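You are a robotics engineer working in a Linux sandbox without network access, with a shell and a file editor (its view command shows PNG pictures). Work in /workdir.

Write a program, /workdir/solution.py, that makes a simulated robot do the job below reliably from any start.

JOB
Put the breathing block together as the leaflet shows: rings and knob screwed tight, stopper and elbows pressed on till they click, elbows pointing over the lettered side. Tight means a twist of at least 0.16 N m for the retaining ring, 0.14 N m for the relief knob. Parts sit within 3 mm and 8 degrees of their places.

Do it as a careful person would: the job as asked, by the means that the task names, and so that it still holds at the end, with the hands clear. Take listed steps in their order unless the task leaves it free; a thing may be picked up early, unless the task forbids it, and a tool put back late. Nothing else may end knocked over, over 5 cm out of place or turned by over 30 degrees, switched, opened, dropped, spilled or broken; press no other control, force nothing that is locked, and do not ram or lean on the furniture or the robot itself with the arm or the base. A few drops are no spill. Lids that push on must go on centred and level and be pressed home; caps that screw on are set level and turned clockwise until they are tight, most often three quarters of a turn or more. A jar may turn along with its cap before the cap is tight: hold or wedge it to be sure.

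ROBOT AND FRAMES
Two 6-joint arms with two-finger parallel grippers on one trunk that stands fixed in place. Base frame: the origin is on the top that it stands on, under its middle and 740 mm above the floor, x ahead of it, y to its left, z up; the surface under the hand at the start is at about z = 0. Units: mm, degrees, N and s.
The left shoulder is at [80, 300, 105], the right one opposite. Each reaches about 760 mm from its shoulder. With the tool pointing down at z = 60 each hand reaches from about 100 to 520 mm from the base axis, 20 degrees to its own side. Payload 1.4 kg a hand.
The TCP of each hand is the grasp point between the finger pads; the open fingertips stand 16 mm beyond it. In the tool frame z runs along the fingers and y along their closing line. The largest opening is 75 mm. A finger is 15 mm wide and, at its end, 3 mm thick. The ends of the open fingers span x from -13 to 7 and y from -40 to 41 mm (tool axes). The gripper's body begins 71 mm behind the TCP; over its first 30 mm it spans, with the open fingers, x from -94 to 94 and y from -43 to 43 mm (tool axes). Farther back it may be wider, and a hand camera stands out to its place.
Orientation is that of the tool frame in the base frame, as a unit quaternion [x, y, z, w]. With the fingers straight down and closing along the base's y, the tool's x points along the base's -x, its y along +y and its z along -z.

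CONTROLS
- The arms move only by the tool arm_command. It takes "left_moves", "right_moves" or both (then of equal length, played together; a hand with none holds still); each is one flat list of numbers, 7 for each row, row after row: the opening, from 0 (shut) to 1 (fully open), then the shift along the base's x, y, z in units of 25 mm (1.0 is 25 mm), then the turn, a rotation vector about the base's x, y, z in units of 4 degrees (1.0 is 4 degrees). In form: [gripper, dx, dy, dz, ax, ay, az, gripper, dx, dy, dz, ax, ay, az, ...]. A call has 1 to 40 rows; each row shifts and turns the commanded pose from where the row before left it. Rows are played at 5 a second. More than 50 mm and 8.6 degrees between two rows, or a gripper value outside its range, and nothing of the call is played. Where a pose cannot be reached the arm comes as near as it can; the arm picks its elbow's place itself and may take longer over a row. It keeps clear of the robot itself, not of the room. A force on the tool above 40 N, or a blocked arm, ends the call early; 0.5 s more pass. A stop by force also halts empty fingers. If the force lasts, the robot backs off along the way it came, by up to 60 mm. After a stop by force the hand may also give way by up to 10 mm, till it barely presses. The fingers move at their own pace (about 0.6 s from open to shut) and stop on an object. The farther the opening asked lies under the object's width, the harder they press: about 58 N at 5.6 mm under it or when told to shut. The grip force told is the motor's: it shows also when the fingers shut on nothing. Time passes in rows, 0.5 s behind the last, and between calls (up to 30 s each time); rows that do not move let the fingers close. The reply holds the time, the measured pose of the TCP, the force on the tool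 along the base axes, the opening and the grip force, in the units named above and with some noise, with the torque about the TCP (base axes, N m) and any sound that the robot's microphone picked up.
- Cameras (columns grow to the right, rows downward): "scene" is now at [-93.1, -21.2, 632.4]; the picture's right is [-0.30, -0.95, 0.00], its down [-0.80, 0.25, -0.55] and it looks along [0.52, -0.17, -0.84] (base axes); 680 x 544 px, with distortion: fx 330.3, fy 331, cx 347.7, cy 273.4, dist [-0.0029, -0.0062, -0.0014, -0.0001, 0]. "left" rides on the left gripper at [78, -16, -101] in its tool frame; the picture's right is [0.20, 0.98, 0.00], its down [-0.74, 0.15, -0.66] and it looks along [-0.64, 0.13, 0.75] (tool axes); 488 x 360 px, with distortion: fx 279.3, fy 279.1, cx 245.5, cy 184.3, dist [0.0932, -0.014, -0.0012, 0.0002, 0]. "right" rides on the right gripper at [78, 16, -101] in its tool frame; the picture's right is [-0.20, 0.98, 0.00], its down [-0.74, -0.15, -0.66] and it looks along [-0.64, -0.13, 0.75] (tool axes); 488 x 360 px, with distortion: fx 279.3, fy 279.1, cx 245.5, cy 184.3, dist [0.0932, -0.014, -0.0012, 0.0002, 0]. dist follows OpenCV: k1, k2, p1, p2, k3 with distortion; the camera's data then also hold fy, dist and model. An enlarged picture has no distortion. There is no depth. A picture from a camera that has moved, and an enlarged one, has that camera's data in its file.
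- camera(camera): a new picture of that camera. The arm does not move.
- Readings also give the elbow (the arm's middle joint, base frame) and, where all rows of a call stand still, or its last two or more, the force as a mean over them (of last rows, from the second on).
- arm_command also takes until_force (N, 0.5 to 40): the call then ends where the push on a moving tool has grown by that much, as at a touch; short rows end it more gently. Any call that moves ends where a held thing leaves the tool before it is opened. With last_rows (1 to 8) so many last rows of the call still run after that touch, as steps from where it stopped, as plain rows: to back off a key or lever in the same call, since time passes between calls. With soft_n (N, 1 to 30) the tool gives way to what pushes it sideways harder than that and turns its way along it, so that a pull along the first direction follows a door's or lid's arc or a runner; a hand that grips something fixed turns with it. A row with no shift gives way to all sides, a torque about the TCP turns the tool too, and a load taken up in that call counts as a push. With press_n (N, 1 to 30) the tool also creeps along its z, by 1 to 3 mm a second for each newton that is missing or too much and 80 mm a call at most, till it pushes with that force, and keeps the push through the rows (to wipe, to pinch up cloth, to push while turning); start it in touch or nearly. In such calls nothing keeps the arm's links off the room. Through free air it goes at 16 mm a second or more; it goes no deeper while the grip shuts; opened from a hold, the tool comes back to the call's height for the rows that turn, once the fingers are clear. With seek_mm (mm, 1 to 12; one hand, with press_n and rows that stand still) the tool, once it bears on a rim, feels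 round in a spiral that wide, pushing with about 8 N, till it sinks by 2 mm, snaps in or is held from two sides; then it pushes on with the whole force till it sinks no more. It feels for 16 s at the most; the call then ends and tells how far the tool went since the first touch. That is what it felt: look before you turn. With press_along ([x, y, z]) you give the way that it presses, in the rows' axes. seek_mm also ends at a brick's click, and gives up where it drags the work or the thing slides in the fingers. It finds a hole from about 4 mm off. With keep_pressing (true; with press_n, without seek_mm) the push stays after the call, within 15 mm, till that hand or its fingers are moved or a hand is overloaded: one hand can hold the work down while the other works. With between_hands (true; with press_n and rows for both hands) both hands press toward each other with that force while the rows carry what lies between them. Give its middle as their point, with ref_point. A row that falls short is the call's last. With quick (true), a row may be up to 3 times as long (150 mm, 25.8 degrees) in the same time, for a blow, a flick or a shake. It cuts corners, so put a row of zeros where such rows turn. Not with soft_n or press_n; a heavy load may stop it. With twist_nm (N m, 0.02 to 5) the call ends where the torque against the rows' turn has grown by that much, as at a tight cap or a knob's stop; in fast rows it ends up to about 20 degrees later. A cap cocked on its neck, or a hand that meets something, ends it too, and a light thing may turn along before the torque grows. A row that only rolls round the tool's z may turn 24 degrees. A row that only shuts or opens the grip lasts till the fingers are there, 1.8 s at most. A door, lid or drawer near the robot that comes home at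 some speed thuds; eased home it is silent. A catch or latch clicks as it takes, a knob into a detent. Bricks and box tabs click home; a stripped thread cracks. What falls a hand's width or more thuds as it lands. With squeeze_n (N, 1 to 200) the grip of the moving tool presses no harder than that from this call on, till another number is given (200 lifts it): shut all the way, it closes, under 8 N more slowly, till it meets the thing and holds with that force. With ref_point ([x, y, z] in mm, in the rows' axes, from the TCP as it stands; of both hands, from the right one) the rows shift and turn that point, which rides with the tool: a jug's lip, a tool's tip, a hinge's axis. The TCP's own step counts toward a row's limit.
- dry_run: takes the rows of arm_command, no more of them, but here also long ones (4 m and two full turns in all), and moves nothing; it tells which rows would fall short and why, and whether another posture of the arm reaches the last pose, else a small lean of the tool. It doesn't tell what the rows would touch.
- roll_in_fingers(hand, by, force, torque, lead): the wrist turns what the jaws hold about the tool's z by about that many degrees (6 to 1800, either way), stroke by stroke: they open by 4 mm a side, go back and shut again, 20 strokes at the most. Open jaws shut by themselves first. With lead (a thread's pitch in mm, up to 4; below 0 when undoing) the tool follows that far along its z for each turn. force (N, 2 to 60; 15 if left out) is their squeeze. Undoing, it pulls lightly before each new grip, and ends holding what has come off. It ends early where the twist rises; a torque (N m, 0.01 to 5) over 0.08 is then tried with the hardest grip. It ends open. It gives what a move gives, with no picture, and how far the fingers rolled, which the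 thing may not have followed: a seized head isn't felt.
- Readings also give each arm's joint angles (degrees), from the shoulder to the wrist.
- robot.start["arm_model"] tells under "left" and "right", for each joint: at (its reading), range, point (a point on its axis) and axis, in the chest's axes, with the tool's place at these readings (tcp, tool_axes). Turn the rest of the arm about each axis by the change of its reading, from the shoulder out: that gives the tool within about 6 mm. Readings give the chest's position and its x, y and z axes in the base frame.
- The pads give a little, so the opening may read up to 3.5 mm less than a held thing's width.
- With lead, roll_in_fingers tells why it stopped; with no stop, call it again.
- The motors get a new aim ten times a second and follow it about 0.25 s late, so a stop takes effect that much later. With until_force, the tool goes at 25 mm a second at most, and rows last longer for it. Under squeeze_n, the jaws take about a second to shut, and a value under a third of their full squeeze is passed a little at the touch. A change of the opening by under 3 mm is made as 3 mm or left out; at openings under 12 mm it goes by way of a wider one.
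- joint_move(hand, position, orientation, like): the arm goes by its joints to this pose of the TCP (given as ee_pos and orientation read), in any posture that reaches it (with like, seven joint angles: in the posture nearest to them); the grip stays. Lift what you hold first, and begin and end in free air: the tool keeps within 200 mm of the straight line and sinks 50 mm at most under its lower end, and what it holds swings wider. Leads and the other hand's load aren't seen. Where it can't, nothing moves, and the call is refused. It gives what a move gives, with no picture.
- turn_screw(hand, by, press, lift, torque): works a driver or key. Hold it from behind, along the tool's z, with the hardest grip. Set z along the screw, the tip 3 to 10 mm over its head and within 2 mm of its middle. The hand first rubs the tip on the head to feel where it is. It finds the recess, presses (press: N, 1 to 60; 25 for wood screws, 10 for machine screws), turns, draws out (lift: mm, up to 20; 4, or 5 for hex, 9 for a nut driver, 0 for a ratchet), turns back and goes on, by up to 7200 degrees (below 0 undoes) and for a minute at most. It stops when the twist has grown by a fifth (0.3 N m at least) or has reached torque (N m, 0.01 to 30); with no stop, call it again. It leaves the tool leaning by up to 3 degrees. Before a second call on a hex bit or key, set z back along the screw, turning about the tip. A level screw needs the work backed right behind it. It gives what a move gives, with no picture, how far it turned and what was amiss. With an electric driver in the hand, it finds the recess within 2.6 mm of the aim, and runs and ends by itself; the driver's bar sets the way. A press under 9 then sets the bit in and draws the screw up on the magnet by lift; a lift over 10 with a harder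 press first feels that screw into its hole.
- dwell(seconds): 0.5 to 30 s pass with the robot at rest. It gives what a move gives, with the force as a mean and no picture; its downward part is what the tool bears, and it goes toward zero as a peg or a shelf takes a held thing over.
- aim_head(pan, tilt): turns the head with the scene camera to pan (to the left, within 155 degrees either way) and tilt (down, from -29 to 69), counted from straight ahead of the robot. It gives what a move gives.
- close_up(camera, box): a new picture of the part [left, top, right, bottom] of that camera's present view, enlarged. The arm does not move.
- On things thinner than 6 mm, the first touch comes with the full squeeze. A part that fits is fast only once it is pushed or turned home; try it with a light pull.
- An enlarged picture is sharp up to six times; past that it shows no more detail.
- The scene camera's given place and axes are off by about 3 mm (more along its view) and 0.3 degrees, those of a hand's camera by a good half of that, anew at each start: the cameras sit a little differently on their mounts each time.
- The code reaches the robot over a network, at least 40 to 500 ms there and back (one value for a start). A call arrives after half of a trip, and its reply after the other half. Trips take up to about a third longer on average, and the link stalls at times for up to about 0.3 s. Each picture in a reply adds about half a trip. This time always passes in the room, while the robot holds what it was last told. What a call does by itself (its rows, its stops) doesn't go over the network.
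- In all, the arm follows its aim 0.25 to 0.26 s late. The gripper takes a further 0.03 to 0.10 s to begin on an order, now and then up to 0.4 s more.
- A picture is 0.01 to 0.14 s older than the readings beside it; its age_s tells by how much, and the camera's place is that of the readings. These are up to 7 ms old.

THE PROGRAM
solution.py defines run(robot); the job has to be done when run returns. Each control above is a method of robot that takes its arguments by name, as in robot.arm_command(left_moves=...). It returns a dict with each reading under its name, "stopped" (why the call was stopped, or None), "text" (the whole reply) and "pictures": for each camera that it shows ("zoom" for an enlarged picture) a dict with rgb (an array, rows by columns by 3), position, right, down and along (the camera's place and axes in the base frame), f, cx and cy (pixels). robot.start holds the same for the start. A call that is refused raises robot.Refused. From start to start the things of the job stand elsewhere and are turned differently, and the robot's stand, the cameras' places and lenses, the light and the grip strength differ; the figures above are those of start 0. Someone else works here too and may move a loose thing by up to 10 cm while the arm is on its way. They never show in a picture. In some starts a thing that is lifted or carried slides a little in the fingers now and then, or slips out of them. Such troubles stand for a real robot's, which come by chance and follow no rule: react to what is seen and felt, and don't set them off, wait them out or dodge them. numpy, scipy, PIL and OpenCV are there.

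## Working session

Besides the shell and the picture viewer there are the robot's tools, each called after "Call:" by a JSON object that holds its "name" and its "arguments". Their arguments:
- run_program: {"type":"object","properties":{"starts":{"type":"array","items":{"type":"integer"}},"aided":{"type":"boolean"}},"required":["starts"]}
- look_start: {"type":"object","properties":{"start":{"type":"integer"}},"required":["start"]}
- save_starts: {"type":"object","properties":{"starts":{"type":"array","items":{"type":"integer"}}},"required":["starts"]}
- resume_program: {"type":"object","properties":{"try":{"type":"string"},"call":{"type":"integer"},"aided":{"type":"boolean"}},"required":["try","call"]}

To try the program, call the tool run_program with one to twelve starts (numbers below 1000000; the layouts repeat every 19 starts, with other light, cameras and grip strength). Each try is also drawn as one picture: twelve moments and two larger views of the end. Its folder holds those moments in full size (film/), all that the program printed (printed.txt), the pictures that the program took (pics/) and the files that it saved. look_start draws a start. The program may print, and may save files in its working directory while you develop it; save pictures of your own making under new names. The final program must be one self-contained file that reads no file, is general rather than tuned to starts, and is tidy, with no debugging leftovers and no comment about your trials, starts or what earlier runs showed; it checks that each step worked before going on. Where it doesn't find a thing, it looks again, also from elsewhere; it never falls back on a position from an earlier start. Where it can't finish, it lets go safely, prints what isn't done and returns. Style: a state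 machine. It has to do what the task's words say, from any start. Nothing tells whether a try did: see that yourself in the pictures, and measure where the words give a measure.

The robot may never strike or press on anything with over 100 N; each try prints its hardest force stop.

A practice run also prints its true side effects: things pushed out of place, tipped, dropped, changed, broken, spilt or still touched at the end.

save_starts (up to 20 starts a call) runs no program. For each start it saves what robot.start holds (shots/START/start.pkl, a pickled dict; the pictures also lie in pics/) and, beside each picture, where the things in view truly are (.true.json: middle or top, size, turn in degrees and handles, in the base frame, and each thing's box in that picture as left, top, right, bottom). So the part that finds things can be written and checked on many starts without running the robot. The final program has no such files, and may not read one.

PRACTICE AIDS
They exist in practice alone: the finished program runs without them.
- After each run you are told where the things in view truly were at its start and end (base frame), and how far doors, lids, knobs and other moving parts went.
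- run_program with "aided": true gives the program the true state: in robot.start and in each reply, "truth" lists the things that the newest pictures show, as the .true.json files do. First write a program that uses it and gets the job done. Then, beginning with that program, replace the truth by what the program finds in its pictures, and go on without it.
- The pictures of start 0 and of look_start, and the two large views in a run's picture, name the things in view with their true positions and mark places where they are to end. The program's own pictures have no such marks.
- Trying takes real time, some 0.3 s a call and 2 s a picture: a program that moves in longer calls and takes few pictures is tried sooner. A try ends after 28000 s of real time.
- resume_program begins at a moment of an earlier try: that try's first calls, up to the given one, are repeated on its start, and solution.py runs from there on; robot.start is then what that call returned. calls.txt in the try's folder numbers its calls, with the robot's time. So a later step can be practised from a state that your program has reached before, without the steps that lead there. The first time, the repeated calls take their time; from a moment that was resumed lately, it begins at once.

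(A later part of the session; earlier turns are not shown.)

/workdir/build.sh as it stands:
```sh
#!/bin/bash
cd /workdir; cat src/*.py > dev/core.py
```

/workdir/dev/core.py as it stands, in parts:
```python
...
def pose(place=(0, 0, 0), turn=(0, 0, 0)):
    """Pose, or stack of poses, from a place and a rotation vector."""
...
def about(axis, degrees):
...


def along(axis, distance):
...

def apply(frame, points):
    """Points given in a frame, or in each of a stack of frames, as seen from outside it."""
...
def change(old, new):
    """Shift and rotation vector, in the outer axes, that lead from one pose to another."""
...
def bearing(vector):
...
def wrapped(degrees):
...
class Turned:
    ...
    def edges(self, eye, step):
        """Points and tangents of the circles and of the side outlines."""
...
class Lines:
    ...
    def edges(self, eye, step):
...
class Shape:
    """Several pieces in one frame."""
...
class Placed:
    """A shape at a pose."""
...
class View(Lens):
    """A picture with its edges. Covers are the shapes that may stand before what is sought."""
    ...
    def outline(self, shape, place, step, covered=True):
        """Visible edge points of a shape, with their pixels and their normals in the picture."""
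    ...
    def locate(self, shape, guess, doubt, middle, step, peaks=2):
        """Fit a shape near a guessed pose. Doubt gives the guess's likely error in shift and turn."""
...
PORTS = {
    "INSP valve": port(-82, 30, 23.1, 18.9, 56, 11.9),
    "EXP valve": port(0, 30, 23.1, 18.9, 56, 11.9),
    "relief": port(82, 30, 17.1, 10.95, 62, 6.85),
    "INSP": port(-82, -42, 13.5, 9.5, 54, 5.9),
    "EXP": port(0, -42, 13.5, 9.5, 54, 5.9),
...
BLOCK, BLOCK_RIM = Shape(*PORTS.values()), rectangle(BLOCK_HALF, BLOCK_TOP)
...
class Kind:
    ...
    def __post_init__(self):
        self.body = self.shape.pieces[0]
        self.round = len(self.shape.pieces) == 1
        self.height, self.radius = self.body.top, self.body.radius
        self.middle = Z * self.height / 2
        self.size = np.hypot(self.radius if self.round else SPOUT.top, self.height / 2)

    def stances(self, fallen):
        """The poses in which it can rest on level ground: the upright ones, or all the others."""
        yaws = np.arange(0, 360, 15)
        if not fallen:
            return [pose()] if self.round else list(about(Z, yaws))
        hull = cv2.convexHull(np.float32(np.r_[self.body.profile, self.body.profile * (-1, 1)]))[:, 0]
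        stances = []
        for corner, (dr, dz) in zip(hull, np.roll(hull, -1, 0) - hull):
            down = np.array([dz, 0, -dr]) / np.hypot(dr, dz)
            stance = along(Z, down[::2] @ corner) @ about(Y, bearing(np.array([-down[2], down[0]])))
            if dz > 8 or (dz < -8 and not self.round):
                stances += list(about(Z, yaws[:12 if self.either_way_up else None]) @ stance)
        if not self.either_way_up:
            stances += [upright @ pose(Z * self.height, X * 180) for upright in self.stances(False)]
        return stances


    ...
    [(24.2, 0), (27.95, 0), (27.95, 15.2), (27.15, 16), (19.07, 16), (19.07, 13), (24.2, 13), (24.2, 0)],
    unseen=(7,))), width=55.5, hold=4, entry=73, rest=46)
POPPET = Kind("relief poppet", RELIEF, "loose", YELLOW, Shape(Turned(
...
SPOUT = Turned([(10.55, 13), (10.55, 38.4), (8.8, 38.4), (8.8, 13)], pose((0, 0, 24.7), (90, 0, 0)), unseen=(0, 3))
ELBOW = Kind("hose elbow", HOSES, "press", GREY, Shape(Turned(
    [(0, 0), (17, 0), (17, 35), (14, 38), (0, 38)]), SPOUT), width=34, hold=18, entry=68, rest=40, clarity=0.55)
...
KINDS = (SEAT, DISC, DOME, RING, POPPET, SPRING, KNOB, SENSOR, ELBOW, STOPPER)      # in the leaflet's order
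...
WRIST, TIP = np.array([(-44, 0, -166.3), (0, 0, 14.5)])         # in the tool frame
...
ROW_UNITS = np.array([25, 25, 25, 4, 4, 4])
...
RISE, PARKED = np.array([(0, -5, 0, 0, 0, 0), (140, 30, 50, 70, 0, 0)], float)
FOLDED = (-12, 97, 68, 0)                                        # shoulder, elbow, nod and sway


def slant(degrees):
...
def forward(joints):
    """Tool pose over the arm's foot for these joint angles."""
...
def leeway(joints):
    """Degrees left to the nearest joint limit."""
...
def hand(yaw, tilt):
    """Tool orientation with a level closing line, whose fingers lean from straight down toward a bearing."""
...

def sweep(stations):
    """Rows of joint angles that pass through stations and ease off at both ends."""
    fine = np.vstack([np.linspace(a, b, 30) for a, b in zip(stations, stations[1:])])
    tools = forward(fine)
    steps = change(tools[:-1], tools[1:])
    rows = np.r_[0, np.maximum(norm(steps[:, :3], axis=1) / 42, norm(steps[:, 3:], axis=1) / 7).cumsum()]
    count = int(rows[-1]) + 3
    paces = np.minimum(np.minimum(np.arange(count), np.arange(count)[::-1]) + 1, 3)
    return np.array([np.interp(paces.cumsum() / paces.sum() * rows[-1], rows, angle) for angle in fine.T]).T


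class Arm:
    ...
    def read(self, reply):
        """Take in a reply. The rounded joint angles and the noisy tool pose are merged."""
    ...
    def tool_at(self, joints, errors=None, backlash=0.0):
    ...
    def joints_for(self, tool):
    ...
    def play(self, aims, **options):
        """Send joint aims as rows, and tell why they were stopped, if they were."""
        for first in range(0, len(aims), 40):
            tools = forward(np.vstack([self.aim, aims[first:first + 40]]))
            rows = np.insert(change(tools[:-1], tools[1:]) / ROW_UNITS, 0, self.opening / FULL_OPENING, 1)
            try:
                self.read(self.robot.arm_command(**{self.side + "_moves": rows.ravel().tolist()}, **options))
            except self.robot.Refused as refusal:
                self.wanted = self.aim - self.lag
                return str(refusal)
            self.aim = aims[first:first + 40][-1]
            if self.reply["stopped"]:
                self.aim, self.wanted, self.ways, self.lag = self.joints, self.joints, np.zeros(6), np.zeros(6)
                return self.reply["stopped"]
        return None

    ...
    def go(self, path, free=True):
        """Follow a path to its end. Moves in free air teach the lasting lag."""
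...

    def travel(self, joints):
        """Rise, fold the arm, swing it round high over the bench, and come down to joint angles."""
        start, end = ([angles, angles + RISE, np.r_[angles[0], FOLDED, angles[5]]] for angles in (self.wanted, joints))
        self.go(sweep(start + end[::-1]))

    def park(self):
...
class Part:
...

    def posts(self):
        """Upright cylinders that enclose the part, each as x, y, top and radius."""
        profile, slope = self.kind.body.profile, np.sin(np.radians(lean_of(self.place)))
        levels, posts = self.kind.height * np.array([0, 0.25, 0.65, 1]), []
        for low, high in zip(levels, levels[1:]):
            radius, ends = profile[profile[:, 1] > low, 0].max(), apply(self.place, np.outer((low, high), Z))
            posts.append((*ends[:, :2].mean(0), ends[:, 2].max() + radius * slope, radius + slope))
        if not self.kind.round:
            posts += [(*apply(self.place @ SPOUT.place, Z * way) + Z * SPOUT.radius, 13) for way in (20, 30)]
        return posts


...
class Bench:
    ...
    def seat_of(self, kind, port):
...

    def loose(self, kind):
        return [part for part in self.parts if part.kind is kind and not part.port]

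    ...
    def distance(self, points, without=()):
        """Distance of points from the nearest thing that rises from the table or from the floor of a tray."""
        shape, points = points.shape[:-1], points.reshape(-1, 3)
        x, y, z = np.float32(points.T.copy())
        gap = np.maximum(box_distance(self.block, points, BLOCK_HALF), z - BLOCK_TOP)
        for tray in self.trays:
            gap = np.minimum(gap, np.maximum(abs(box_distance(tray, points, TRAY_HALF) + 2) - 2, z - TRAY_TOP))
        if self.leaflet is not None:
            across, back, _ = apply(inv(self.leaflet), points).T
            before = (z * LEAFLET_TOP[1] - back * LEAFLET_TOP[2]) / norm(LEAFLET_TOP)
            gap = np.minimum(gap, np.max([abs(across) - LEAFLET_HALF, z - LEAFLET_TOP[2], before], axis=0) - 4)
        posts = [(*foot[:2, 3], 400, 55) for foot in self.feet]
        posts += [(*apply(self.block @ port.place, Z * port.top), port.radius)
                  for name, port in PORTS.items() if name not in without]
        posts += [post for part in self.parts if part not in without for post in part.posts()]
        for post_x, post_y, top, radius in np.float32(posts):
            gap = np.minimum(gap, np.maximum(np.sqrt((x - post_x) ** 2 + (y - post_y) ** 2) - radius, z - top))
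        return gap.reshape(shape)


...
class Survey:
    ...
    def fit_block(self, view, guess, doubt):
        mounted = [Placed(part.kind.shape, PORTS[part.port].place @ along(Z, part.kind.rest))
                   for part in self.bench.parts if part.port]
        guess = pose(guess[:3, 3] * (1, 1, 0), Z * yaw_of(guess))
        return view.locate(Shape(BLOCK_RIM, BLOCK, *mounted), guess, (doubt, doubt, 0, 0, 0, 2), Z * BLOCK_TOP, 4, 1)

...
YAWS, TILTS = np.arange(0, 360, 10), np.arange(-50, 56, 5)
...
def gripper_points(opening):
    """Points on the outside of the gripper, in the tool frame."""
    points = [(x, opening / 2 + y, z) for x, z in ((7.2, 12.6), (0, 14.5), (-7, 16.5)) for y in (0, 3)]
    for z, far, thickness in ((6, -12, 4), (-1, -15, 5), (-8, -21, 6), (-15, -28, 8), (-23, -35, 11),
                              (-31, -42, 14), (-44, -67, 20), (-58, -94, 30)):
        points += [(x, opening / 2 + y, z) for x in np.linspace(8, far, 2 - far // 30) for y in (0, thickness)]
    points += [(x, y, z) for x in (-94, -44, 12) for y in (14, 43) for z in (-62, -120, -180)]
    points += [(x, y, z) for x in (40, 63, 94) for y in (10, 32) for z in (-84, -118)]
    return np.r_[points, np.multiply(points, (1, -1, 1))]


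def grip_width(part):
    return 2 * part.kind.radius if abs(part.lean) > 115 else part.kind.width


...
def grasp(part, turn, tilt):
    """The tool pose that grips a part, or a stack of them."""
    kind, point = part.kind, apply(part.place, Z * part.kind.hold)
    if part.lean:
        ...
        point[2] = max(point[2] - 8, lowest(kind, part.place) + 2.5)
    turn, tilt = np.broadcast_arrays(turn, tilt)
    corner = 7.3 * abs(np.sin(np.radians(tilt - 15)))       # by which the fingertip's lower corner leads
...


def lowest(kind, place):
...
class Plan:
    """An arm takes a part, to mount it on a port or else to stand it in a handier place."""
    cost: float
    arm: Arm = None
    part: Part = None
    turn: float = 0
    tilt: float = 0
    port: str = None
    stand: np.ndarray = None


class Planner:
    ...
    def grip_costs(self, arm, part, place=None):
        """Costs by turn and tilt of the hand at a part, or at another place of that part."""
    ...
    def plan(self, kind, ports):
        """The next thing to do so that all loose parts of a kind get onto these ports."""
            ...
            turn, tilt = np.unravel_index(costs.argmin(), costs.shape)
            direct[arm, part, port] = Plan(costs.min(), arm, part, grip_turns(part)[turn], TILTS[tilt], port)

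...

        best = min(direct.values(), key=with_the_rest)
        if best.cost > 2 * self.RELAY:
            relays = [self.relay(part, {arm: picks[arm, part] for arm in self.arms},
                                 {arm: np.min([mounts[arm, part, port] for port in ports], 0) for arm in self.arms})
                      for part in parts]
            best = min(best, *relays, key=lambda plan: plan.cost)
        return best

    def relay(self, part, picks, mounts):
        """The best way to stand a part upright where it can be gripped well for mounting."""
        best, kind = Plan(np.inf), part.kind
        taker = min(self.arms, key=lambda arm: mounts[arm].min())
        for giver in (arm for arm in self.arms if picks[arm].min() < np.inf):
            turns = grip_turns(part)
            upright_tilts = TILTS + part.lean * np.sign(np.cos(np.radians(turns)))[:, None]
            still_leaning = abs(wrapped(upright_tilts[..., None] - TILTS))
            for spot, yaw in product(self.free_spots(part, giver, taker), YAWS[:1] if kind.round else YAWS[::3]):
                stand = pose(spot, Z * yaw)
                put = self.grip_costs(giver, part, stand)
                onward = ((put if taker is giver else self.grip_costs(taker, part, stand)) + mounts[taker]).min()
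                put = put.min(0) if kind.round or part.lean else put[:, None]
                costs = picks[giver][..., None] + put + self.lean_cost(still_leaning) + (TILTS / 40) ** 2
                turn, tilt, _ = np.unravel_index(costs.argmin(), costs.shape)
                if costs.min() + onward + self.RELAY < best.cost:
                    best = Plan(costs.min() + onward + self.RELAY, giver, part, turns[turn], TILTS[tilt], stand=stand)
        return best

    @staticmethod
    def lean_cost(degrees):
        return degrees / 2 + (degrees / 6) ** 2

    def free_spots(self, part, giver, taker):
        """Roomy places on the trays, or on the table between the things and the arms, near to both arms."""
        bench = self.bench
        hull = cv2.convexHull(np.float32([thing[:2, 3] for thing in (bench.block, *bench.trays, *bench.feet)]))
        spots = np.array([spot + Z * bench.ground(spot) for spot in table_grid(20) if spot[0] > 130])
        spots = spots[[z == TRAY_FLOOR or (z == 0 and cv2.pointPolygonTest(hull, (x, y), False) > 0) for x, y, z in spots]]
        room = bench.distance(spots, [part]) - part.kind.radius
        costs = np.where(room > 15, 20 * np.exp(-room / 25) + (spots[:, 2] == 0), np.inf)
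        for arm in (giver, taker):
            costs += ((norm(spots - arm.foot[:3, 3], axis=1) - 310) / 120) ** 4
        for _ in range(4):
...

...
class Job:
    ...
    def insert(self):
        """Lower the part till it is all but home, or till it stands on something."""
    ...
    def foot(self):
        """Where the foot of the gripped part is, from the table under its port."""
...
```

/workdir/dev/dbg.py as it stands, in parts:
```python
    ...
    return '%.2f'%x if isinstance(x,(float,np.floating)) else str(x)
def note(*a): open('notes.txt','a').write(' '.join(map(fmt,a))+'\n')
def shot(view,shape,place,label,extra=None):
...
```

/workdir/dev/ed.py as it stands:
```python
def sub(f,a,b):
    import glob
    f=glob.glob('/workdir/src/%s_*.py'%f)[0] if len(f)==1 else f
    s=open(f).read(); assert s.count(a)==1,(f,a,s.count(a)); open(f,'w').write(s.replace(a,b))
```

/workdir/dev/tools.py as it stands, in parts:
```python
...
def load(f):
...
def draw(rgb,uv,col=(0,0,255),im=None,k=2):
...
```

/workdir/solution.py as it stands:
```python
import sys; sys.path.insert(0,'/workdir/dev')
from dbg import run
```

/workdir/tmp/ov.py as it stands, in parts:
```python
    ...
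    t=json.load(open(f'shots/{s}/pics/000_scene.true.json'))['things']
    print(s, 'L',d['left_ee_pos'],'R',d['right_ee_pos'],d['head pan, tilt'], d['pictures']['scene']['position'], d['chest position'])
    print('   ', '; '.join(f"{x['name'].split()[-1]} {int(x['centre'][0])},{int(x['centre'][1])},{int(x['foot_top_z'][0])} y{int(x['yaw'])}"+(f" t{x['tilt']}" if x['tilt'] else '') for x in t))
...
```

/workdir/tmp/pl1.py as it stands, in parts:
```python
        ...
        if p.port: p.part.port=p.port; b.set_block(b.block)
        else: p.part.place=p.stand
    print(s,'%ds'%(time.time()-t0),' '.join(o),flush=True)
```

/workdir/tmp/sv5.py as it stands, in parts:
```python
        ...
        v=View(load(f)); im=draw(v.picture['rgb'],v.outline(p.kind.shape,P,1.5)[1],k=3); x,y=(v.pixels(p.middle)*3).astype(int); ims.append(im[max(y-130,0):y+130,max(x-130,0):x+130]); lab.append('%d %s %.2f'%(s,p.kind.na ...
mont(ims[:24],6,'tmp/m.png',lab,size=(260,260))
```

```bash
cd /workdir && sed -n '279,285p' runs/017_start9/calls.txt; cat > dev/exp2.py <<'E'
from core import *
def run(robot):
    f=open('notes.txt','w')
    def P(*a): print(*a,file=f,flush=True)
    def cmd(rows,**k):
        r=robot.arm_command(right_moves=[float(x) for row in rows for x in row],**k); return r
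    def show(tag,r): P(tag,'roll',r['right_joint angles'][6],'M',r['right_moment'],'F',r['right_ft_force'],'w',r['right_grip_width'],r.get('heard'),r['stopped'])
    r=robot.start; show('start',r); P(list(r))
    r=cmd([[0,0,0,0,0,0,-1]]*8); show('32',r); a=32
    for i in range(40):
        r=cmd([[0,0,0,0,0,0,-.75],[0]*7]); a+=3; show(a,r)
        if r['right_moment'][2]>.15 and i%3==0: show('  dwell',robot.dwell(seconds=1))
        if r['right_moment'][2]>1.3 or r.get('heard'): break
    for i in range(10):
        r=cmd([[0,0,0,0,0,0,.75],[0]*7]); a-=3; show(a,r)
    cmd([[.9,0,0,0,0,0,0]]*2); r=cmd([[.9,0,0,1,0,0,0]]*5+[[.9,0,0,0,0,0,0]])
    T=pose(r['right_ee_pos'],Rotation.from_quat(r['right_orientation']).as_rotvec(degrees=True))
    def dry(x,y,z,dyaw,tilt):
        G=pose((x,y,z))@hand(bearing(np.array([x-60,y+300.]))+dyaw,tilt); H=along(Z,170-z)@G
        rows=[np.r_[.4,change(T,H)/ROW_UNITS],np.r_[.4,change(H,G)/ROW_UNITS]]
        return robot.dry_run(right_moves=[float(v) for v in np.ravel(rows)])['text']
    for x,y,z,dy,t in [(75,-31,35,0,5),(100,0,30,0,5),(120,0,30,0,5),(140,0,30,0,5),(160,0,30,0,5),(100,-80,30,0,0),(60,-100,30,0,0),(140,-40,30,0,-50),(200,-40,30,0,-50),(260,-40,30,0,-50),(140,-40,30,180,50),(140,0,30,90,5),(140,0,30,-90,5),(180,0,30,90,5),(200,-300,30,0,0),(170,-300,30,0,0),(140,-300,30,0,0),(200,-300,30,100,0),(300,-300,30,0,-50),(300,-300,30,0,-35),(220,-300,30,0,-50)]:
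        P((x,y,z,dy,t),dry(x,y,z,dy,t)[:330].replace('\n',' | '))
E
cp solution.py dev/wrapper.py; printf "import sys; sys.path.insert(0,'/workdir/dev')\nfrom exp2 import run\n" > solution.py
```

```text
279 603.8 s arm_command
280 605.4 s arm_command
281 609.6 s arm_command
282 612.7 s arm_command
283 614.1 s arm_command
284 615.4 s arm_command
285 616.8 s arm_command
```

Call:
{"name": "resume_program", "arguments": {"try": "017_start9", "call": 281}}

```text
start 9: the program ran to its end; ended at 675 s after 59 calls; force stops 0; side effects: none; picture: runs/018_start9/film.png
truly, at the start (base frame, mm): breathing block middle [306.0, -48.0, 31.0], turned -168.0 degrees; valve seat middle [234.0, 135.0, 29.0], turned -88.0 degrees; valve disc middle [231.0, 215.0, 14.0], turned -88.0 degrees; valve dome middle [310.0, 137.0, 27.0], turned -88.0 degrees; flow sensor middle [228.0, 297.0, 22.0], turned -88.0 degrees; valve seat middle [248.0, -261.0, 29.0], turned -86.0 degrees; valve disc middle [270.0, -365.0, 14.0], turned 164.0 degrees; flow sensor middle [430.0, -400.0, 22.0], turned 42.0 degrees; relief poppet middle [413.0, 178.0, 24.0], turned 108.0 degrees; relief spring middle [402.0, 235.0, 23.0], turned -99.0 degrees; retaining ring middle [309.0, 222.0, 16.0], turned -88.0 degrees; hose elbow middle [386.0, 300.0, 27.0], turned -35.0 degrees; retaining ring middle [332.0, -340.0, 16.0], turned -86.0 degrees; hose elbow middle [370.0, -439.0, 27.0], turned -29.0 degrees; relief knob middle [402.0, -258.0, 24.0], turned -86.0 degrees; port stopper middle [242.0, -183.0, 11.0], turned 74.0 degrees
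truly, at the end (base frame, mm): breathing block middle [306.0, -48.0, 31.0], turned -168.0 degrees; valve seat middle [392.0, -60.0, 61.0], turned -115.0 degrees; valve disc middle [311.0, -78.0, 72.0], turned -156.0 degrees; valve dome middle [392.0, -61.0, 69.0], turned -132.0 degrees; flow sensor middle [228.0, 297.0, 22.0], turned -88.0 degrees; valve seat middle [312.0, -78.0, 61.0], turned -21.0 degrees; valve disc middle [392.0, -60.0, 72.0], turned -170.0 degrees; valve dome middle [312.0, -77.0, 69.0], turned -123.0 degrees; relief poppet middle [413.0, 178.0, 24.0], turned 108.0 degrees; relief spring middle [402.0, 235.0, 23.0], turned -99.0 degrees; retaining ring middle [309.0, 222.0, 16.0], turned -88.0 degrees; hose elbow middle [386.0, 300.0, 27.0], turned -35.0 degrees; retaining ring middle [392.0, -61.0, 55.0], turned 44.0 degrees; hose elbow middle [370.0, -439.0, 27.0], turned -29.0 degrees; relief knob middle [402.0, -258.0, 24.0], turned -86.0 degrees; port stopper middle [242.0, -183.0, 11.0], turned 74.0 degrees
```

```bash
cd /workdir && cp dev/wrapper.py solution.py; sed 's/None None//' runs/018_start9/notes.txt | cut -c1-260
```

```text
start roll -14.3 M [-0.1, -0.01, 0.06] F [1.0, 1.5, 1.5] w 54.8 
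['stopped', 'text', 't', 'left_ee_pos', 'left_orientation', 'left_ft_force', 'left_moment', 'left_grip_width', 'left_gripper_force', 'left_joint angles', 'left_elbow', 'right_ee_pos', 'right_orientation', 'right_ft_force', 'right_moment', 'right_grip_width', '
32 roll 15.3 M [0.62, 0.31, 0.08] F [-4.2, -5.4, 0.7] w 54.8 
35 roll 18.7 M [0.53, 0.23, 0.08] F [-2.8, -3.0, 0.9] w 54.8 
38 roll 21.4 M [0.66, 0.24, 0.15] F [0.4, -2.3, 1.8] w 54.8 
41 roll 24.2 M [0.75, 0.28, 0.13] F [-3.8, -4.2, 0.3] w 54.8 
44 roll 27.0 M [0.63, 0.25, 0.18] F [3.0, -1.2, 3.4] w 54.8 
  dwell roll 27.1 M [0.5, 0.21, 0.17] F [2.5, 0.4, 3.7] w 54.8 
47 roll 29.7 M [0.74, 0.24, 0.18] F [-4.7, -5.9, -0.8] w 54.8 
50 roll 32.4 M [0.48, 0.17, 0.2] F [0.5, -1.4, 2.9] w 54.8 
53 roll 35.3 M [0.67, 0.17, 0.28] F [2.8, -0.8, 3.1] w 54.8 
  dwell roll 35.6 M [0.35, 0.08, 0.2] F [2.6, 0.9, 4.2] w 54.8 
56 roll 37.9 M [0.29, 0.13, 0.27] F [3.3, 1.6, 5.3] w 54.8 
59 roll 41.8 M [0.95, 0.04, 0.07] F [-3.9, -6.3, -0.2] w 54.8 
62 roll 44.7 M [0.55, 0.03, 0.06] F [2.0, 0.5, 4.5] w 54.8 
65 roll 46.4 M [0.82, 0.05, 0.35] F [-3.5, -6.0, -0.4] w 54.8 
68 roll 49.0 M [0.63, 0.06, 0.35] F [2.5, 0.0, 2.6] w 54.8 
71 roll 53.2 M [0.55, -0.02, 0.18] F [-5.2, -4.1, 1.0] w 54.3 
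  dwell roll 53.4 M [0.63, 0.0, 0.18] F [-4.1, -4.9, -0.5] w 54.3 
74 roll 54.6 M [0.34, 0.05, 0.48] F [2.7, 1.9, 2.5] w 54.0 
77 roll 55.6 M [0.52, 0.05, 0.83] F [-3.8, -4.4, 0.6] w 54.0 
80 roll 57.5 M [0.42, 0.01, 1.0] F [0.4, -3.2, 3.7] w 54.0 
  dwell roll 57.7 M [0.37, 0.04, 0.98] F [0.4, -1.0, 3.8] w 54.0 
83 roll 59.8 M [0.32, 0.07, 1.14] F [-3.9, -3.8, -0.3] w 54.3 
86 roll 63.2 M [0.23, 0.04, 1.14] F [3.2, 1.6, 4.7] w 54.8 
89 roll 66.0 M [0.29, -0.07, 1.12] F [-0.7, -0.1, 2.5] w 55.1 
  dwell roll 66.4 M [0.41, -0.03, 1.04] F [-0.6, 0.2, 3.1] w 55.1 
92 roll 67.0 M [0.46, -0.09, 1.49] F [0.9, 1.1, 2.1] w 55.1 
89 roll 67.6 M [0.1, 0.1, 0.95] F [-2.6, 1.1, 2.1] w 55.4 
86 roll 67.5 M [0.0, 0.04, 0.42] F [-5.1, -0.9, -0.3] w 55.4 
83 roll 67.2 M [0.0, 0.0, 0.03] F [-4.4, 0.9, 0.0] w 55.4 
80 roll 66.2 M [-0.03, -0.06, -0.34] F [-3.9, 1.4, 0.5] w 55.4 
77 roll 63.2 M [0.03, -0.06, -0.36] F [-4.7, 0.9, 0.1] w 55.4 
74 roll 58.8 M [-0.26, 0.07, -0.07] F [0.8, 3.3, 2.9] w 55.4 
71 roll 55.9 M [-0.1, -0.02, -0.03] F [-1.4, 1.9, 1.2] w 55.4 
68 roll 53.9 M [0.44, -0.22, -0.27] F [-6.3, -3.3, 0.4] w 55.4 
65 roll 50.9 M [-0.12, -0.02, -0.18] F [-0.2, 3.7, 4.5] w 55.4 
62 roll 47.6 M [-0.29, 0.08, -0.18] F [-3.0, 0.9, 0.8] w 55.1 
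(75, -31, 35, 0, 5) right hand would fall short: row 2 (row 2: the arm would meet the robot's body; short by 57.0 mm and 0.0 degrees; no clear posture reaches the last pose from here)
(100, 0, 30, 0, 5) right hand would fall short: row 2 (row 2: the arm would meet the robot's body; short by 32.0 mm and 0.0 degrees; no clear posture reaches the last pose from here)
(120, 0, 30, 0, 5) every row is in reach
(140, 0, 30, 0, 5) every row is in reach
(160, 0, 30, 0, 5) every row is in reach
(100, -80, 30, 0, 0) every row is in reach
(60, -100, 30, 0, 0) right hand would fall short: row 2 (row 2: the arm would meet the robot's body; short by 85.0 mm and 0.0 degrees; no clear posture reaches the last pose from here; it does with the tool turned by [10.0, 11.0, 0.0] degrees about the base ax
(140, -40, 30, 0, -50) right hand would fall short: row 1, 2 (row 1: joint 4 at its end (1 is at the shoulder); short by 259.0 mm and 102.0 degrees; no clear posture reaches the last pose from here; it does with the tool turned by [24.0, 7.0, -16.0] degrees ab
(200, -40, 30, 0, -50) right hand would fall short: row 1, 2 (row 1: joint 4 at its end (1 is at the shoulder); short by 200.0 mm and 94.0 degrees; no clear posture reaches the last pose from here; it does with the tool turned by [25.0, 2.0, -16.0] degrees abo
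(260, -40, 30, 0, -50) right hand would fall short: row 1, 2 (row 1: joint 4 at its end (1 is at the shoulder); short by 140.0 mm and 87.0 degrees; no clear posture reaches the last pose from here; it does with the tool turned by [24.0, -17.0, 0.0] degrees abo
(140, -40, 30, 180, 50) right hand would fall short: row 1, 2 (row 1: joint 4 at its end (1 is at the shoulder); short by 225.0 mm and 88.0 degrees; no clear posture reaches the last pose from here)
(140, 0, 30, 90, 5) every row is in reach
(140, 0, 30, -90, 5) every row is in reach
(180, 0, 30, 90, 5) every row is in reach
(200, -300, 30, 0, 0) right hand would fall short: row 1, 2 (row 1: joint 4 at its end (1 is at the shoulder); short by 24.0 mm and 1.0 degrees; no clear posture reaches the last pose from here; it does with the tool turned by [-11.0, 10.0, 0.0] degrees about 
(170, -300, 30, 0, 0) right hand would fall short: row 1, 2 (row 1: joint 4 at its end (1 is at the shoulder); short by 54.0 mm and 2.0 degrees; no clear posture reaches the last pose from here; it does with the tool turned by [-21.0, 21.0, 0.0] degrees about 
(140, -300, 30, 0, 0) right hand would fall short: row 1, 2 (row 1: joint 4 at its end (1 is at the shoulder); short by 81.0 mm and 4.0 degrees; no clear posture reaches the last pose from here)
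(200, -300, 30, 100, 0) right hand would fall short: row 1, 2 (row 1: joint 4 at its end (1 is at the shoulder); short by 35.0 mm and 12.0 degrees; no clear posture reaches the last pose from here; it does with the tool turned by [-15.0, -3.0, -1.0] degrees ab
(300, -300, 30, 0, -50) right hand would fall short: row 1, 2 (row 1: joint 4 at its end (1 is at the shoulder); short by 264.0 mm and 61.0 degrees; no clear posture reaches the last pose from here; it does with the tool turned by [1.0, -15.0, 0.0] degrees abo
(300, -300, 30, 0, -35) right hand would fall short: row 1, 2 (row 1: joint 4 at its end (1 is at the shoulder); short by 262.0 mm and 47.0 degrees; another posture of the arm reaches the last pose)
(220, -300, 30, 0, -50) right hand would fall short: row 1, 2 (row 1: joint 4 at its end (1 is at the shoulder); short by 302.0 mm and 61.0 degrees; another posture of the arm reaches the last pose)
```

```bash
cd /workdir && python3 - <<'E'
import sys; sys.path.insert(0,'dev')
from ed import sub
# ---- parts
sub('d',"hold=4, entry=73, rest=46)","hold=4, entry=73, rest=46.7)")
sub('d',"""        self.size = np.hypot(self.radius if self.round else SPOUT.top, self.height / 2)
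""","""        self.size = np.hypot(self.radius if self.round else SPOUT.top, self.height / 2)
        radii, heights = self.body.profile.T
        self.tipping = np.degrees(np.arctan2(radii[heights == 0].max(), self.height / 2))
        self.belly = heights[radii.argmax()]
""")
sub('d',"""            if dz > 8 or (dz < -8 and not self.round):
""","""            if not self.round:
                stance = stance @ about(Z, 10 * np.sign(dz))        # it rolls onto its spout
            if dz > 8 or (dz < -8 and not self.round):
""")
# ---- arm
sub('e','''def sweep(stations):
    """Rows of joint angles that pass through stations and ease off at both ends."""''','''def sweep(stations, pace=42):
    """Rows of joint angles that pass through stations, at so many mm a row, and ease off at both ends."""''')
sub('e',"axis=1) / 42,","axis=1) / pace,")
sub('e',"""            if self.reply["stopped"]:
                self.aim, self.wanted, self.ways, self.lag = self.joints, self.joints, np.zeros(6), np.zeros(6)
                return self.reply["stopped"]
""","""            short = norm(change(tools[-1], forward(self.joints))[:3]) > 16 + 2 * norm(self.force)
            if self.reply["stopped"] or short:
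                self.aim, self.wanted, self.ways, self.lag = self.joints, self.joints, np.zeros(6), np.zeros(6)
                return self.reply["stopped"] or "the arm fell short"
""")
sub('e','''    def travel(self, joints):
        """Rise, fold the arm, swing it round high over the bench, and come down to joint angles."""
        start, end = ([angles, angles + RISE, np.r_[angles[0], FOLDED, angles[5]]] for angles in (self.wanted, joints))
        self.go(sweep(start + end[::-1]))
''','''    def high_way(self, joints):
        """Stations that rise, fold the arm, swing it round high over the bench, and come down to joint angles."""
        start, end = ([angles, angles + RISE, np.r_[angles[0], FOLDED, angles[5]]] for angles in (self.wanted, joints))
        return start + end[::-1]

    def travel(self, joints):
        self.go(sweep(self.high_way(joints)))
''')
# ---- bench
sub('f',"""        posts = [(*foot[:2, 3], 400, 55) for foot in self.feet]
""","""        posts = [*TRUNK, *((*foot[:2, 3], 400, 55) for foot in self.feet)]
""")
sub('e',"""FOLDED = (-12, 97, 68, 0)                                        # shoulder, elbow, nod and sway
""","""FOLDED = (-12, 97, 68, 0)                                        # shoulder, elbow, nod and sway
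TRUNK = ((0, 0, 700, 60), (0, 0, 50, 95))                        # as upright cylinders: x, y, top and radius
""")
sub('f','''    def loose(self, kind):
''','''    def port_under(self, part):
        return next((port for port in part.kind.ports
                     if norm((self.seat_of(part.kind, port) - part.place)[:2, 3]) < 5), None)

    def block_shape(self):
        """The block with all that is mounted on it."""
        return Shape(BLOCK_RIM, BLOCK, *(Placed(part.kind.shape, PORTS[part.port].place @ along(Z, part.kind.rest))
                                         for part in self.parts if part.port))

    def loose(self, kind):
''')
sub('g',"""        mounted = [Placed(part.kind.shape, PORTS[part.port].place @ along(Z, part.kind.rest))
                   for part in self.bench.parts if part.port]
""","")
sub('g',"Shape(BLOCK_RIM, BLOCK, *mounted)","self.bench.block_shape()")
# ---- planner
sub('h',"""(-31, -42, 14), (-44, -67, 20), (-58, -94, 30)):""","""(-31, -42, 14), (-44, -57, 20), (-58, -74, 28)):""")
sub('h',"for z in (-62, -120, -180)]","for z in (-69, -120, -180)]")
s=open('src/h_plan.py').read()
a=s.index('def grip_width'); b=s.index('    turn, tilt = np.broadcast_arrays')
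s=s[:a]+'''def grip_place(part):
    """Where a part is gripped, in its own frame, and how wide it is there."""
    kind = part.kind
    if not part.lean:
        return Z * kind.hold, kind.width
    if not kind.round:
        return apply(SPOUT.place, Z * (SPOUT.top - kind.radius) / 2), SPOUT.top + kind.radius
    if abs(part.lean) > 115:
        return Z * (kind.belly + 2), 2 * kind.radius
    return Z * (kind.hold + 3), kind.width


def grip_width(part):
    return grip_place(part)[1]


def grip_turns(part):
    """The bearings of the hand, counted from a part's yaw, at which the fingers fit round it."""
    if part.kind.round and not 0 < abs(part.lean) < 160:
        return YAWS
    return np.array([0, 180] if part.lean else [-90, 75, 90, 105])


def grasp(part, turn, tilt):
    """The tool pose that grips a part, or a stack of them."""
    point = apply(part.place, grip_place(part)[0])
    if part.lean:
        point[2] = max(point[2] - 8, lowest(part.kind, part.place) + 2.5)
'''+s[b:]
a=s.index('        best = min(direct.values(), key=with_the_rest)'); b=s.index('    def free_spots')
s=s[:a]+'''        best = min(direct.values(), key=with_the_rest)
        for part, giver in product(parts, self.arms) if best.cost > 2 * self.RELAY else ():
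            onward = {arm: np.min([mounts[arm, part, port] for port in ports], 0) for arm in self.arms}
            taker = min(self.arms, key=lambda arm: onward[arm].min() + (arm is not giver) * 2)
            for place in part.likenesses():
                best = min(best, self.relay(part, place, giver, taker, onward[taker]), key=lambda plan: plan.cost)
        return best

    def relay(self, part, place, giver, taker, mount):
        """The best way to put a part down so that it can be gripped better."""
        best, kind, found = Plan(np.inf), part.kind, Part(part.kind, place)
        pick, turns = self.grip_costs(giver, part, place), grip_turns(found)
        backward = (np.cos(np.radians(turns)) < 0).astype(int)[:, None]
        for stand in self.stands(part, giver, taker) if pick.min() < np.inf else ():
            put = self.grip_costs(giver, part, stand.place)
            tilts = TILTS + wrapped(found.lean - stand.lean) * (1 - 2 * backward)
            askew = abs(wrapped(tilts[..., None] - TILTS))
            if stand.lean:
                costs = put[backward] + askew / 5 + 5 * self.RELAY
            else:
                onward = (put if taker is giver else self.grip_costs(taker, part, stand.place)) + mount
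                put = put.min(0) if kind.round or found.lean else put[:, None]
                costs = put + self.askew_cost(kind, askew) + onward.min()
            costs = costs + pick[..., None] + (TILTS / 40) ** 2 + self.RELAY
            turn, tilt, _ = np.unravel_index(costs.argmin(), costs.shape)
            if costs.min() < best.cost:
                best = Plan(costs.min(), giver, part, place, turns[turn], TILTS[tilt], stand=stand)
        return best

    @staticmethod
    def askew_cost(kind, degrees):
        """The cost of letting a part go while it leans."""
        return 12 * degrees / kind.tipping + 45 * (degrees / kind.tipping) ** 2

    def stands(self, part, giver, taker):
        """How a part may be put down: upright, or, if it has fallen, also on its side and across the arm."""
        kind = part.kind
        for spot in self.free_spots(part, giver, taker):
            for yaw in YAWS[:1] if kind.round else YAWS[::3]:
                yield Part(kind, pose(spot, Z * yaw))
        for spot in self.free_spots(part, giver, giver) if part.lean else ():
            for yaw, lean in product((-100, 100), (95,) if kind.round else (-90, 90)):
                stance = about(Z, bearing(spot - giver.foot[:3, 3]) + yaw) @ about(Y, lean)
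                yield Part(kind, pose(spot - Z * lowest(kind, stance)) @ stance)

'''+s[b:]
s+='''
    def low_way(self, arm, joints, part, held):
        """Stations that carry a part to joint angles, no higher over things than need be."""
        ends = arm.tool_at(np.array([arm.wanted, joints]))
        shell = np.vstack([gripper_points(arm.width),
                           *(apply(held, piece.edges(X * 500, 8)[0]) for piece in part.kind.shape.pieces)])
        for level in ends[:, 2, 3].max() + np.arange(5, 100, 15):
            lifted = arm.joints_for(along(Z, level - ends[:, 2, 3]) @ ends)
            points = apply(arm.tool_at(np.linspace(*lifted, 40)), shell)
            if leeway(lifted).min() > 1 and min(self.bench.distance(points, [part]).min(), points[..., 2].min() - 8) > 15:
                return [arm.wanted, *lifted, joints]
        return arm.high_way(joints)
'''
open('src/h_plan.py','w').write(s)
sub('h',"""    part: Part = None
    turn""","""    part: Part = None
    place: np.ndarray = None
    turn""")
sub('h',"    stand: np.ndarray = None","    stand: Part = None")
sub('h',"or else to stand it in a handier place","or else to put it down in a handier way")
sub('h',"Plan(costs.min(), arm, part, grip_turns","Plan(costs.min(), arm, part, part.place, grip_turns")
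sub('f','''    def posts(self):
''','''    def likenesses(self):
        """Its pose, and for a fallen part the pose that looks the same but rights it the other way round."""
        if self.lean and self.kind.either_way_up:
            return self.place, self.place @ pose(2 * self.kind.middle, X * 180)
        if self.kind.round and abs(self.lean) > 160:
            return self.place, self.place @ about(Z, 180)
        return (self.place,)

    def posts(self):
''')
E
sed -i 's/else: p.part.place=p.stand/else: p.part.place=p.stand.place/; s/.>. if p.port else .~.,/">" if p.port else "_" if p.stand.lean else "~",/' tmp/pl1.py; ./build.sh && python3 tmp/pl1.py 3 4 13 && python3 - <<'E'
import sys; sys.path.insert(0,'/workdir/dev')
from core import *
np.set_printoptions(precision=1,suppress=True)
for k in KINDS: print(k.name,round(k.tipping),k.belly,sorted({round(Part(k,s).lean) for s in k.stances(True)}))
for s in ELBOW.stances(True)[::24]: print(apply(s@SPOUT.place,Z*38.4))
print(forward(np.r_[0,FOLDED,0])[:3,3])
E
```

```text
3 2s seat>R10:1 seat>R15:1 disc>R20:4 disc>R40:12 dome>R15:1 dome>R20:2 ring>R10:4 ring>R25:7 popp>R20:2 spri>R15:1 knob>R25:6 sens>R20:2 sens>L20:2 elbo>R20:5 elbo~R35:9 elbo>L25:3 stop~R50:20 stop>R10:1
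4 2s seat>R10:1 seat>L10:1 disc>R10:1 disc>L15:2 dome>L10:1 dome>R15:1 ring>R5:3 ring>L5:3 popp>L15:1 spri>L15:1 knob>R20:7 sens>R10:1 sens~L45:14 sens>L15:1 elbo>L15:1 elbo>R10:2 stop>R10:3
13 4s seat>R10:1 seat>L10:1 disc>R15:1 disc>L15:2 dome>R10:1 dome>L15:1 ring>R5:3 ring>L5:4 popp_L25:36 popp~L45:17 popp>L10:0 spri>L10:1 knob>R5:5 sens>L10:1 sens~R45:15 sens>R15:1 elbo>L10:3 elbo~R5:8 elbo>R15:2 stop>R15:1
valve seat 40 1.0 [-180, 99, 132]
valve disc 66 0.0 [-180, 127]
valve dome 43 6.0 [-180, 99]
retaining ring 74 0.0 [-180, 90]
relief poppet 31 1.0 [-180, 99]
relief spring 33 0.0 [90]
relief knob 54 0.0 [-180, 90]
flow sensor 30 1.0 [90]
hose elbow 42 0.0 [-180, -90, 90]
port stopper 33 9.0 [-180, 90]
[-24.7 -37.8  10.3]
[ 24.7 -37.8  10.3]
[ 0.  38.4 13.3]
[273.9   0.  210.3]
```

```bash
cd /workdir && cat > tmp/bk1.py <<'E'
import sys; sys.path.insert(0,'dev')
from core import *
from tools import *
ims=[]
for f in sorted(glob.glob('runs/017_start2/ov/*.pkl'))[:185]:
    pic,place,covers,fit,label,guess=pickle.load(open(f,'rb'))
    n=int(f[-7:-4])
    if label!='block' or (n%3 and n not in (173,172)): continue
    pic['rgb']=cv2.imdecode(pic['rgb'],1)
    mounted=[];rest=[]
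    for c in covers:
        L=inv(guess)@c.place; k=[k for k in KINDS if isinstance(c.shape,Shape) and k.body.profile.shape==c.shape.pieces[0].profile.shape and np.allclose(k.body.profile,c.shape.pieces[0].profile)]
        q=[p for p in PORTS.values() if norm(p.place[:2,3]-L[:2,3])<9]
        if k and q and abs(c.place[2,3]-k[0].rest)<1: mounted.append(Placed(k[0].shape,q[0].place@along(Z,k[0].rest)))
        else: rest.append(c)
    v=View(pic,place,rest); tip=apply(covers[0].place,TIP); P=min(PORTS.values(),key=lambda p:norm(apply(guess@p.place,Z*80)-tip)).place@along(Z,55)
    o=[]
    for sh in (Shape(BLOCK,*mounted),Shape(BLOCK_RIM,BLOCK,*mounted)):
        t=time.time(); r=v.locate(sh,guess,(2,2,.7,.3,.3,.5),P[:3,3],2.5); o+=[round(r.score,2),change(fit@P,r.place@P).round(1)]
    print(n,len(mounted),*o,'%.1fs'%(time.time()-t))
    if n in (9,120,172,173): ims.append(draw(pic['rgb'],v.outline(sh,r.place,2)[1],k=1))
cv2.imwrite('tmp/m.png',np.vstack([np.hstack(ims[:2]),np.hstack(ims[-2:])]))
E
python3 tmp/bk1.py
```

```text
9 0 0.47 [-0. -0.  0. -0.  0.  0.] 0.39 [-0.2 -0.4  0.2 -0.   0.2 -0.1] 0.1s
15 1 0.45 [-0.  -0.   0.  -0.   0.1 -0. ] 0.4 [-0.1 -0.1  0.1 -0.   0.1 -0. ] 0.1s
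18 1 0.45 [-0.1 -0.   0.1 -0.1  0.  -0.1] 0.39 [-0.1  0.   0.1 -0.1  0.  -0.1] 0.1s
21 2 0.43 [ 0.2  0.4 -0.3 -0.1  0.  -0.1] 0.37 [ 0.2  0.5 -0.4 -0.1  0.1 -0.1] 0.1s
42 3 0.53 [ 0.  -0.   0.  -0.   0.1 -0. ] 0.45 [ 0.3 -0.2 -0.4  0.2 -0.1  0. ] 0.1s
48 4 0.36 [-0.2  0.1  0.1 -0.1  0.  -0.1] 0.33 [-0.2  0.1  0.  -0.1  0.1 -0.2] 0.1s
51 4 0.37 [-0.2  0.1  0.1 -0.1 -0.  -0.2] 0.34 [-0.3 -0.   0.2 -0.1  0.1 -0.2] 0.1s
54 5 0.32 [-0.1 -0.1  0.1 -0.   0.1 -0. ] 0.3 [-0.2 -0.1  0.1 -0.   0.2 -0.1] 0.1s
75 6 0.31 [-0.2 -0.   0.   0.  -0.  -0.1] 0.29 [-0.8  0.5 -0.4 -0.  -0.  -0.2] 0.1s
81 7 0.41 [ 0.   0.1 -0.3 -0.  -0.1 -0.2] 0.38 [-0.2 -0.  -0.2 -0.   0.1 -0.2] 0.1s
84 7 0.41 [ 0.   0.  -0.1 -0.  -0.1 -0.1] 0.38 [-0.3 -0.2  0.2  0.   0.  -0.1] 0.1s
87 8 0.37 [-0.   0.   0.2 -0.1 -0.   0. ] 0.35 [-0.   0.   0.2 -0.1 -0.   0. ] 0.1s
108 9 0.51 [-0.1  0.   0.1  0.   0.  -0. ] 0.42 [ 0.1 -0.  -0.2  0.1 -0.1  0. ] 0.1s
114 10 0.42 [ 0. -0.  0. -0. -0.  0.] 0.4 [ 0.   0.  -3.9 -0.4  0.4  0. ] 0.1s
117 10 0.4 [-0.  0. -0. -0. -0.  0.] 0.41 [-0.4  1.  -2.3 -0.2  0.5 -0.2] 0.1s
120 11 0.42 [-0.1 -1.  -0.   0.2  0.   0.4] 0.4 [-0.4 -1.   0.2  0.1  0.2  0.4] 0.1s
141 12 0.35 [-0.  -0.1 -0.1  0.3 -0.1 -0. ] 0.32 [-0.  -0.  -0.1  0.3 -0.1 -0. ] 0.1s
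144 12 0.35 [ 0.1 -0.1 -0.   0.3  0.1  0.1] 0.31 [ 0.1 -0.1 -0.   0.3  0.1  0.1] 0.1s
147 13 0.37 [ 0.1 -0.  -0.1  0.3  0.1  0.1] 0.33 [ 0.1 -0.  -0.1  0.3  0.1  0.1] 0.1s
172 14 0.49 [-0.2 -0.1  0.3  0.4 -0.4  0.1] 0.41 [-0.1  0.   0.1  0.4 -0.3  0.1] 0.1s
173 15 0.52 [-0.1  0.3  0.2  0.3 -0.3  0.1] 0.44 [-0.1  0.3  0.1  0.3 -0.3  0.1] 0.1s
177 14 0.5 [-1.6 -1.8 -0.   0.1 -0.2  0.4] 0.42 [-1.5 -1.7 -0.1  0.1 -0.1  0.5] 0.1s
180 14 0.51 [-2.3 -2.5 -0.3  0.1 -0.2  0.4] 0.42 [-2.3 -2.5 -0.4  0.1 -0.1  0.4] 0.1s
183 15 0.52 [-1.5 -1.2  0.1  0.3 -0.1  0.5] 0.44 [-1.5 -1.2  0.   0.3 -0.1  0.5] 0.1s
```

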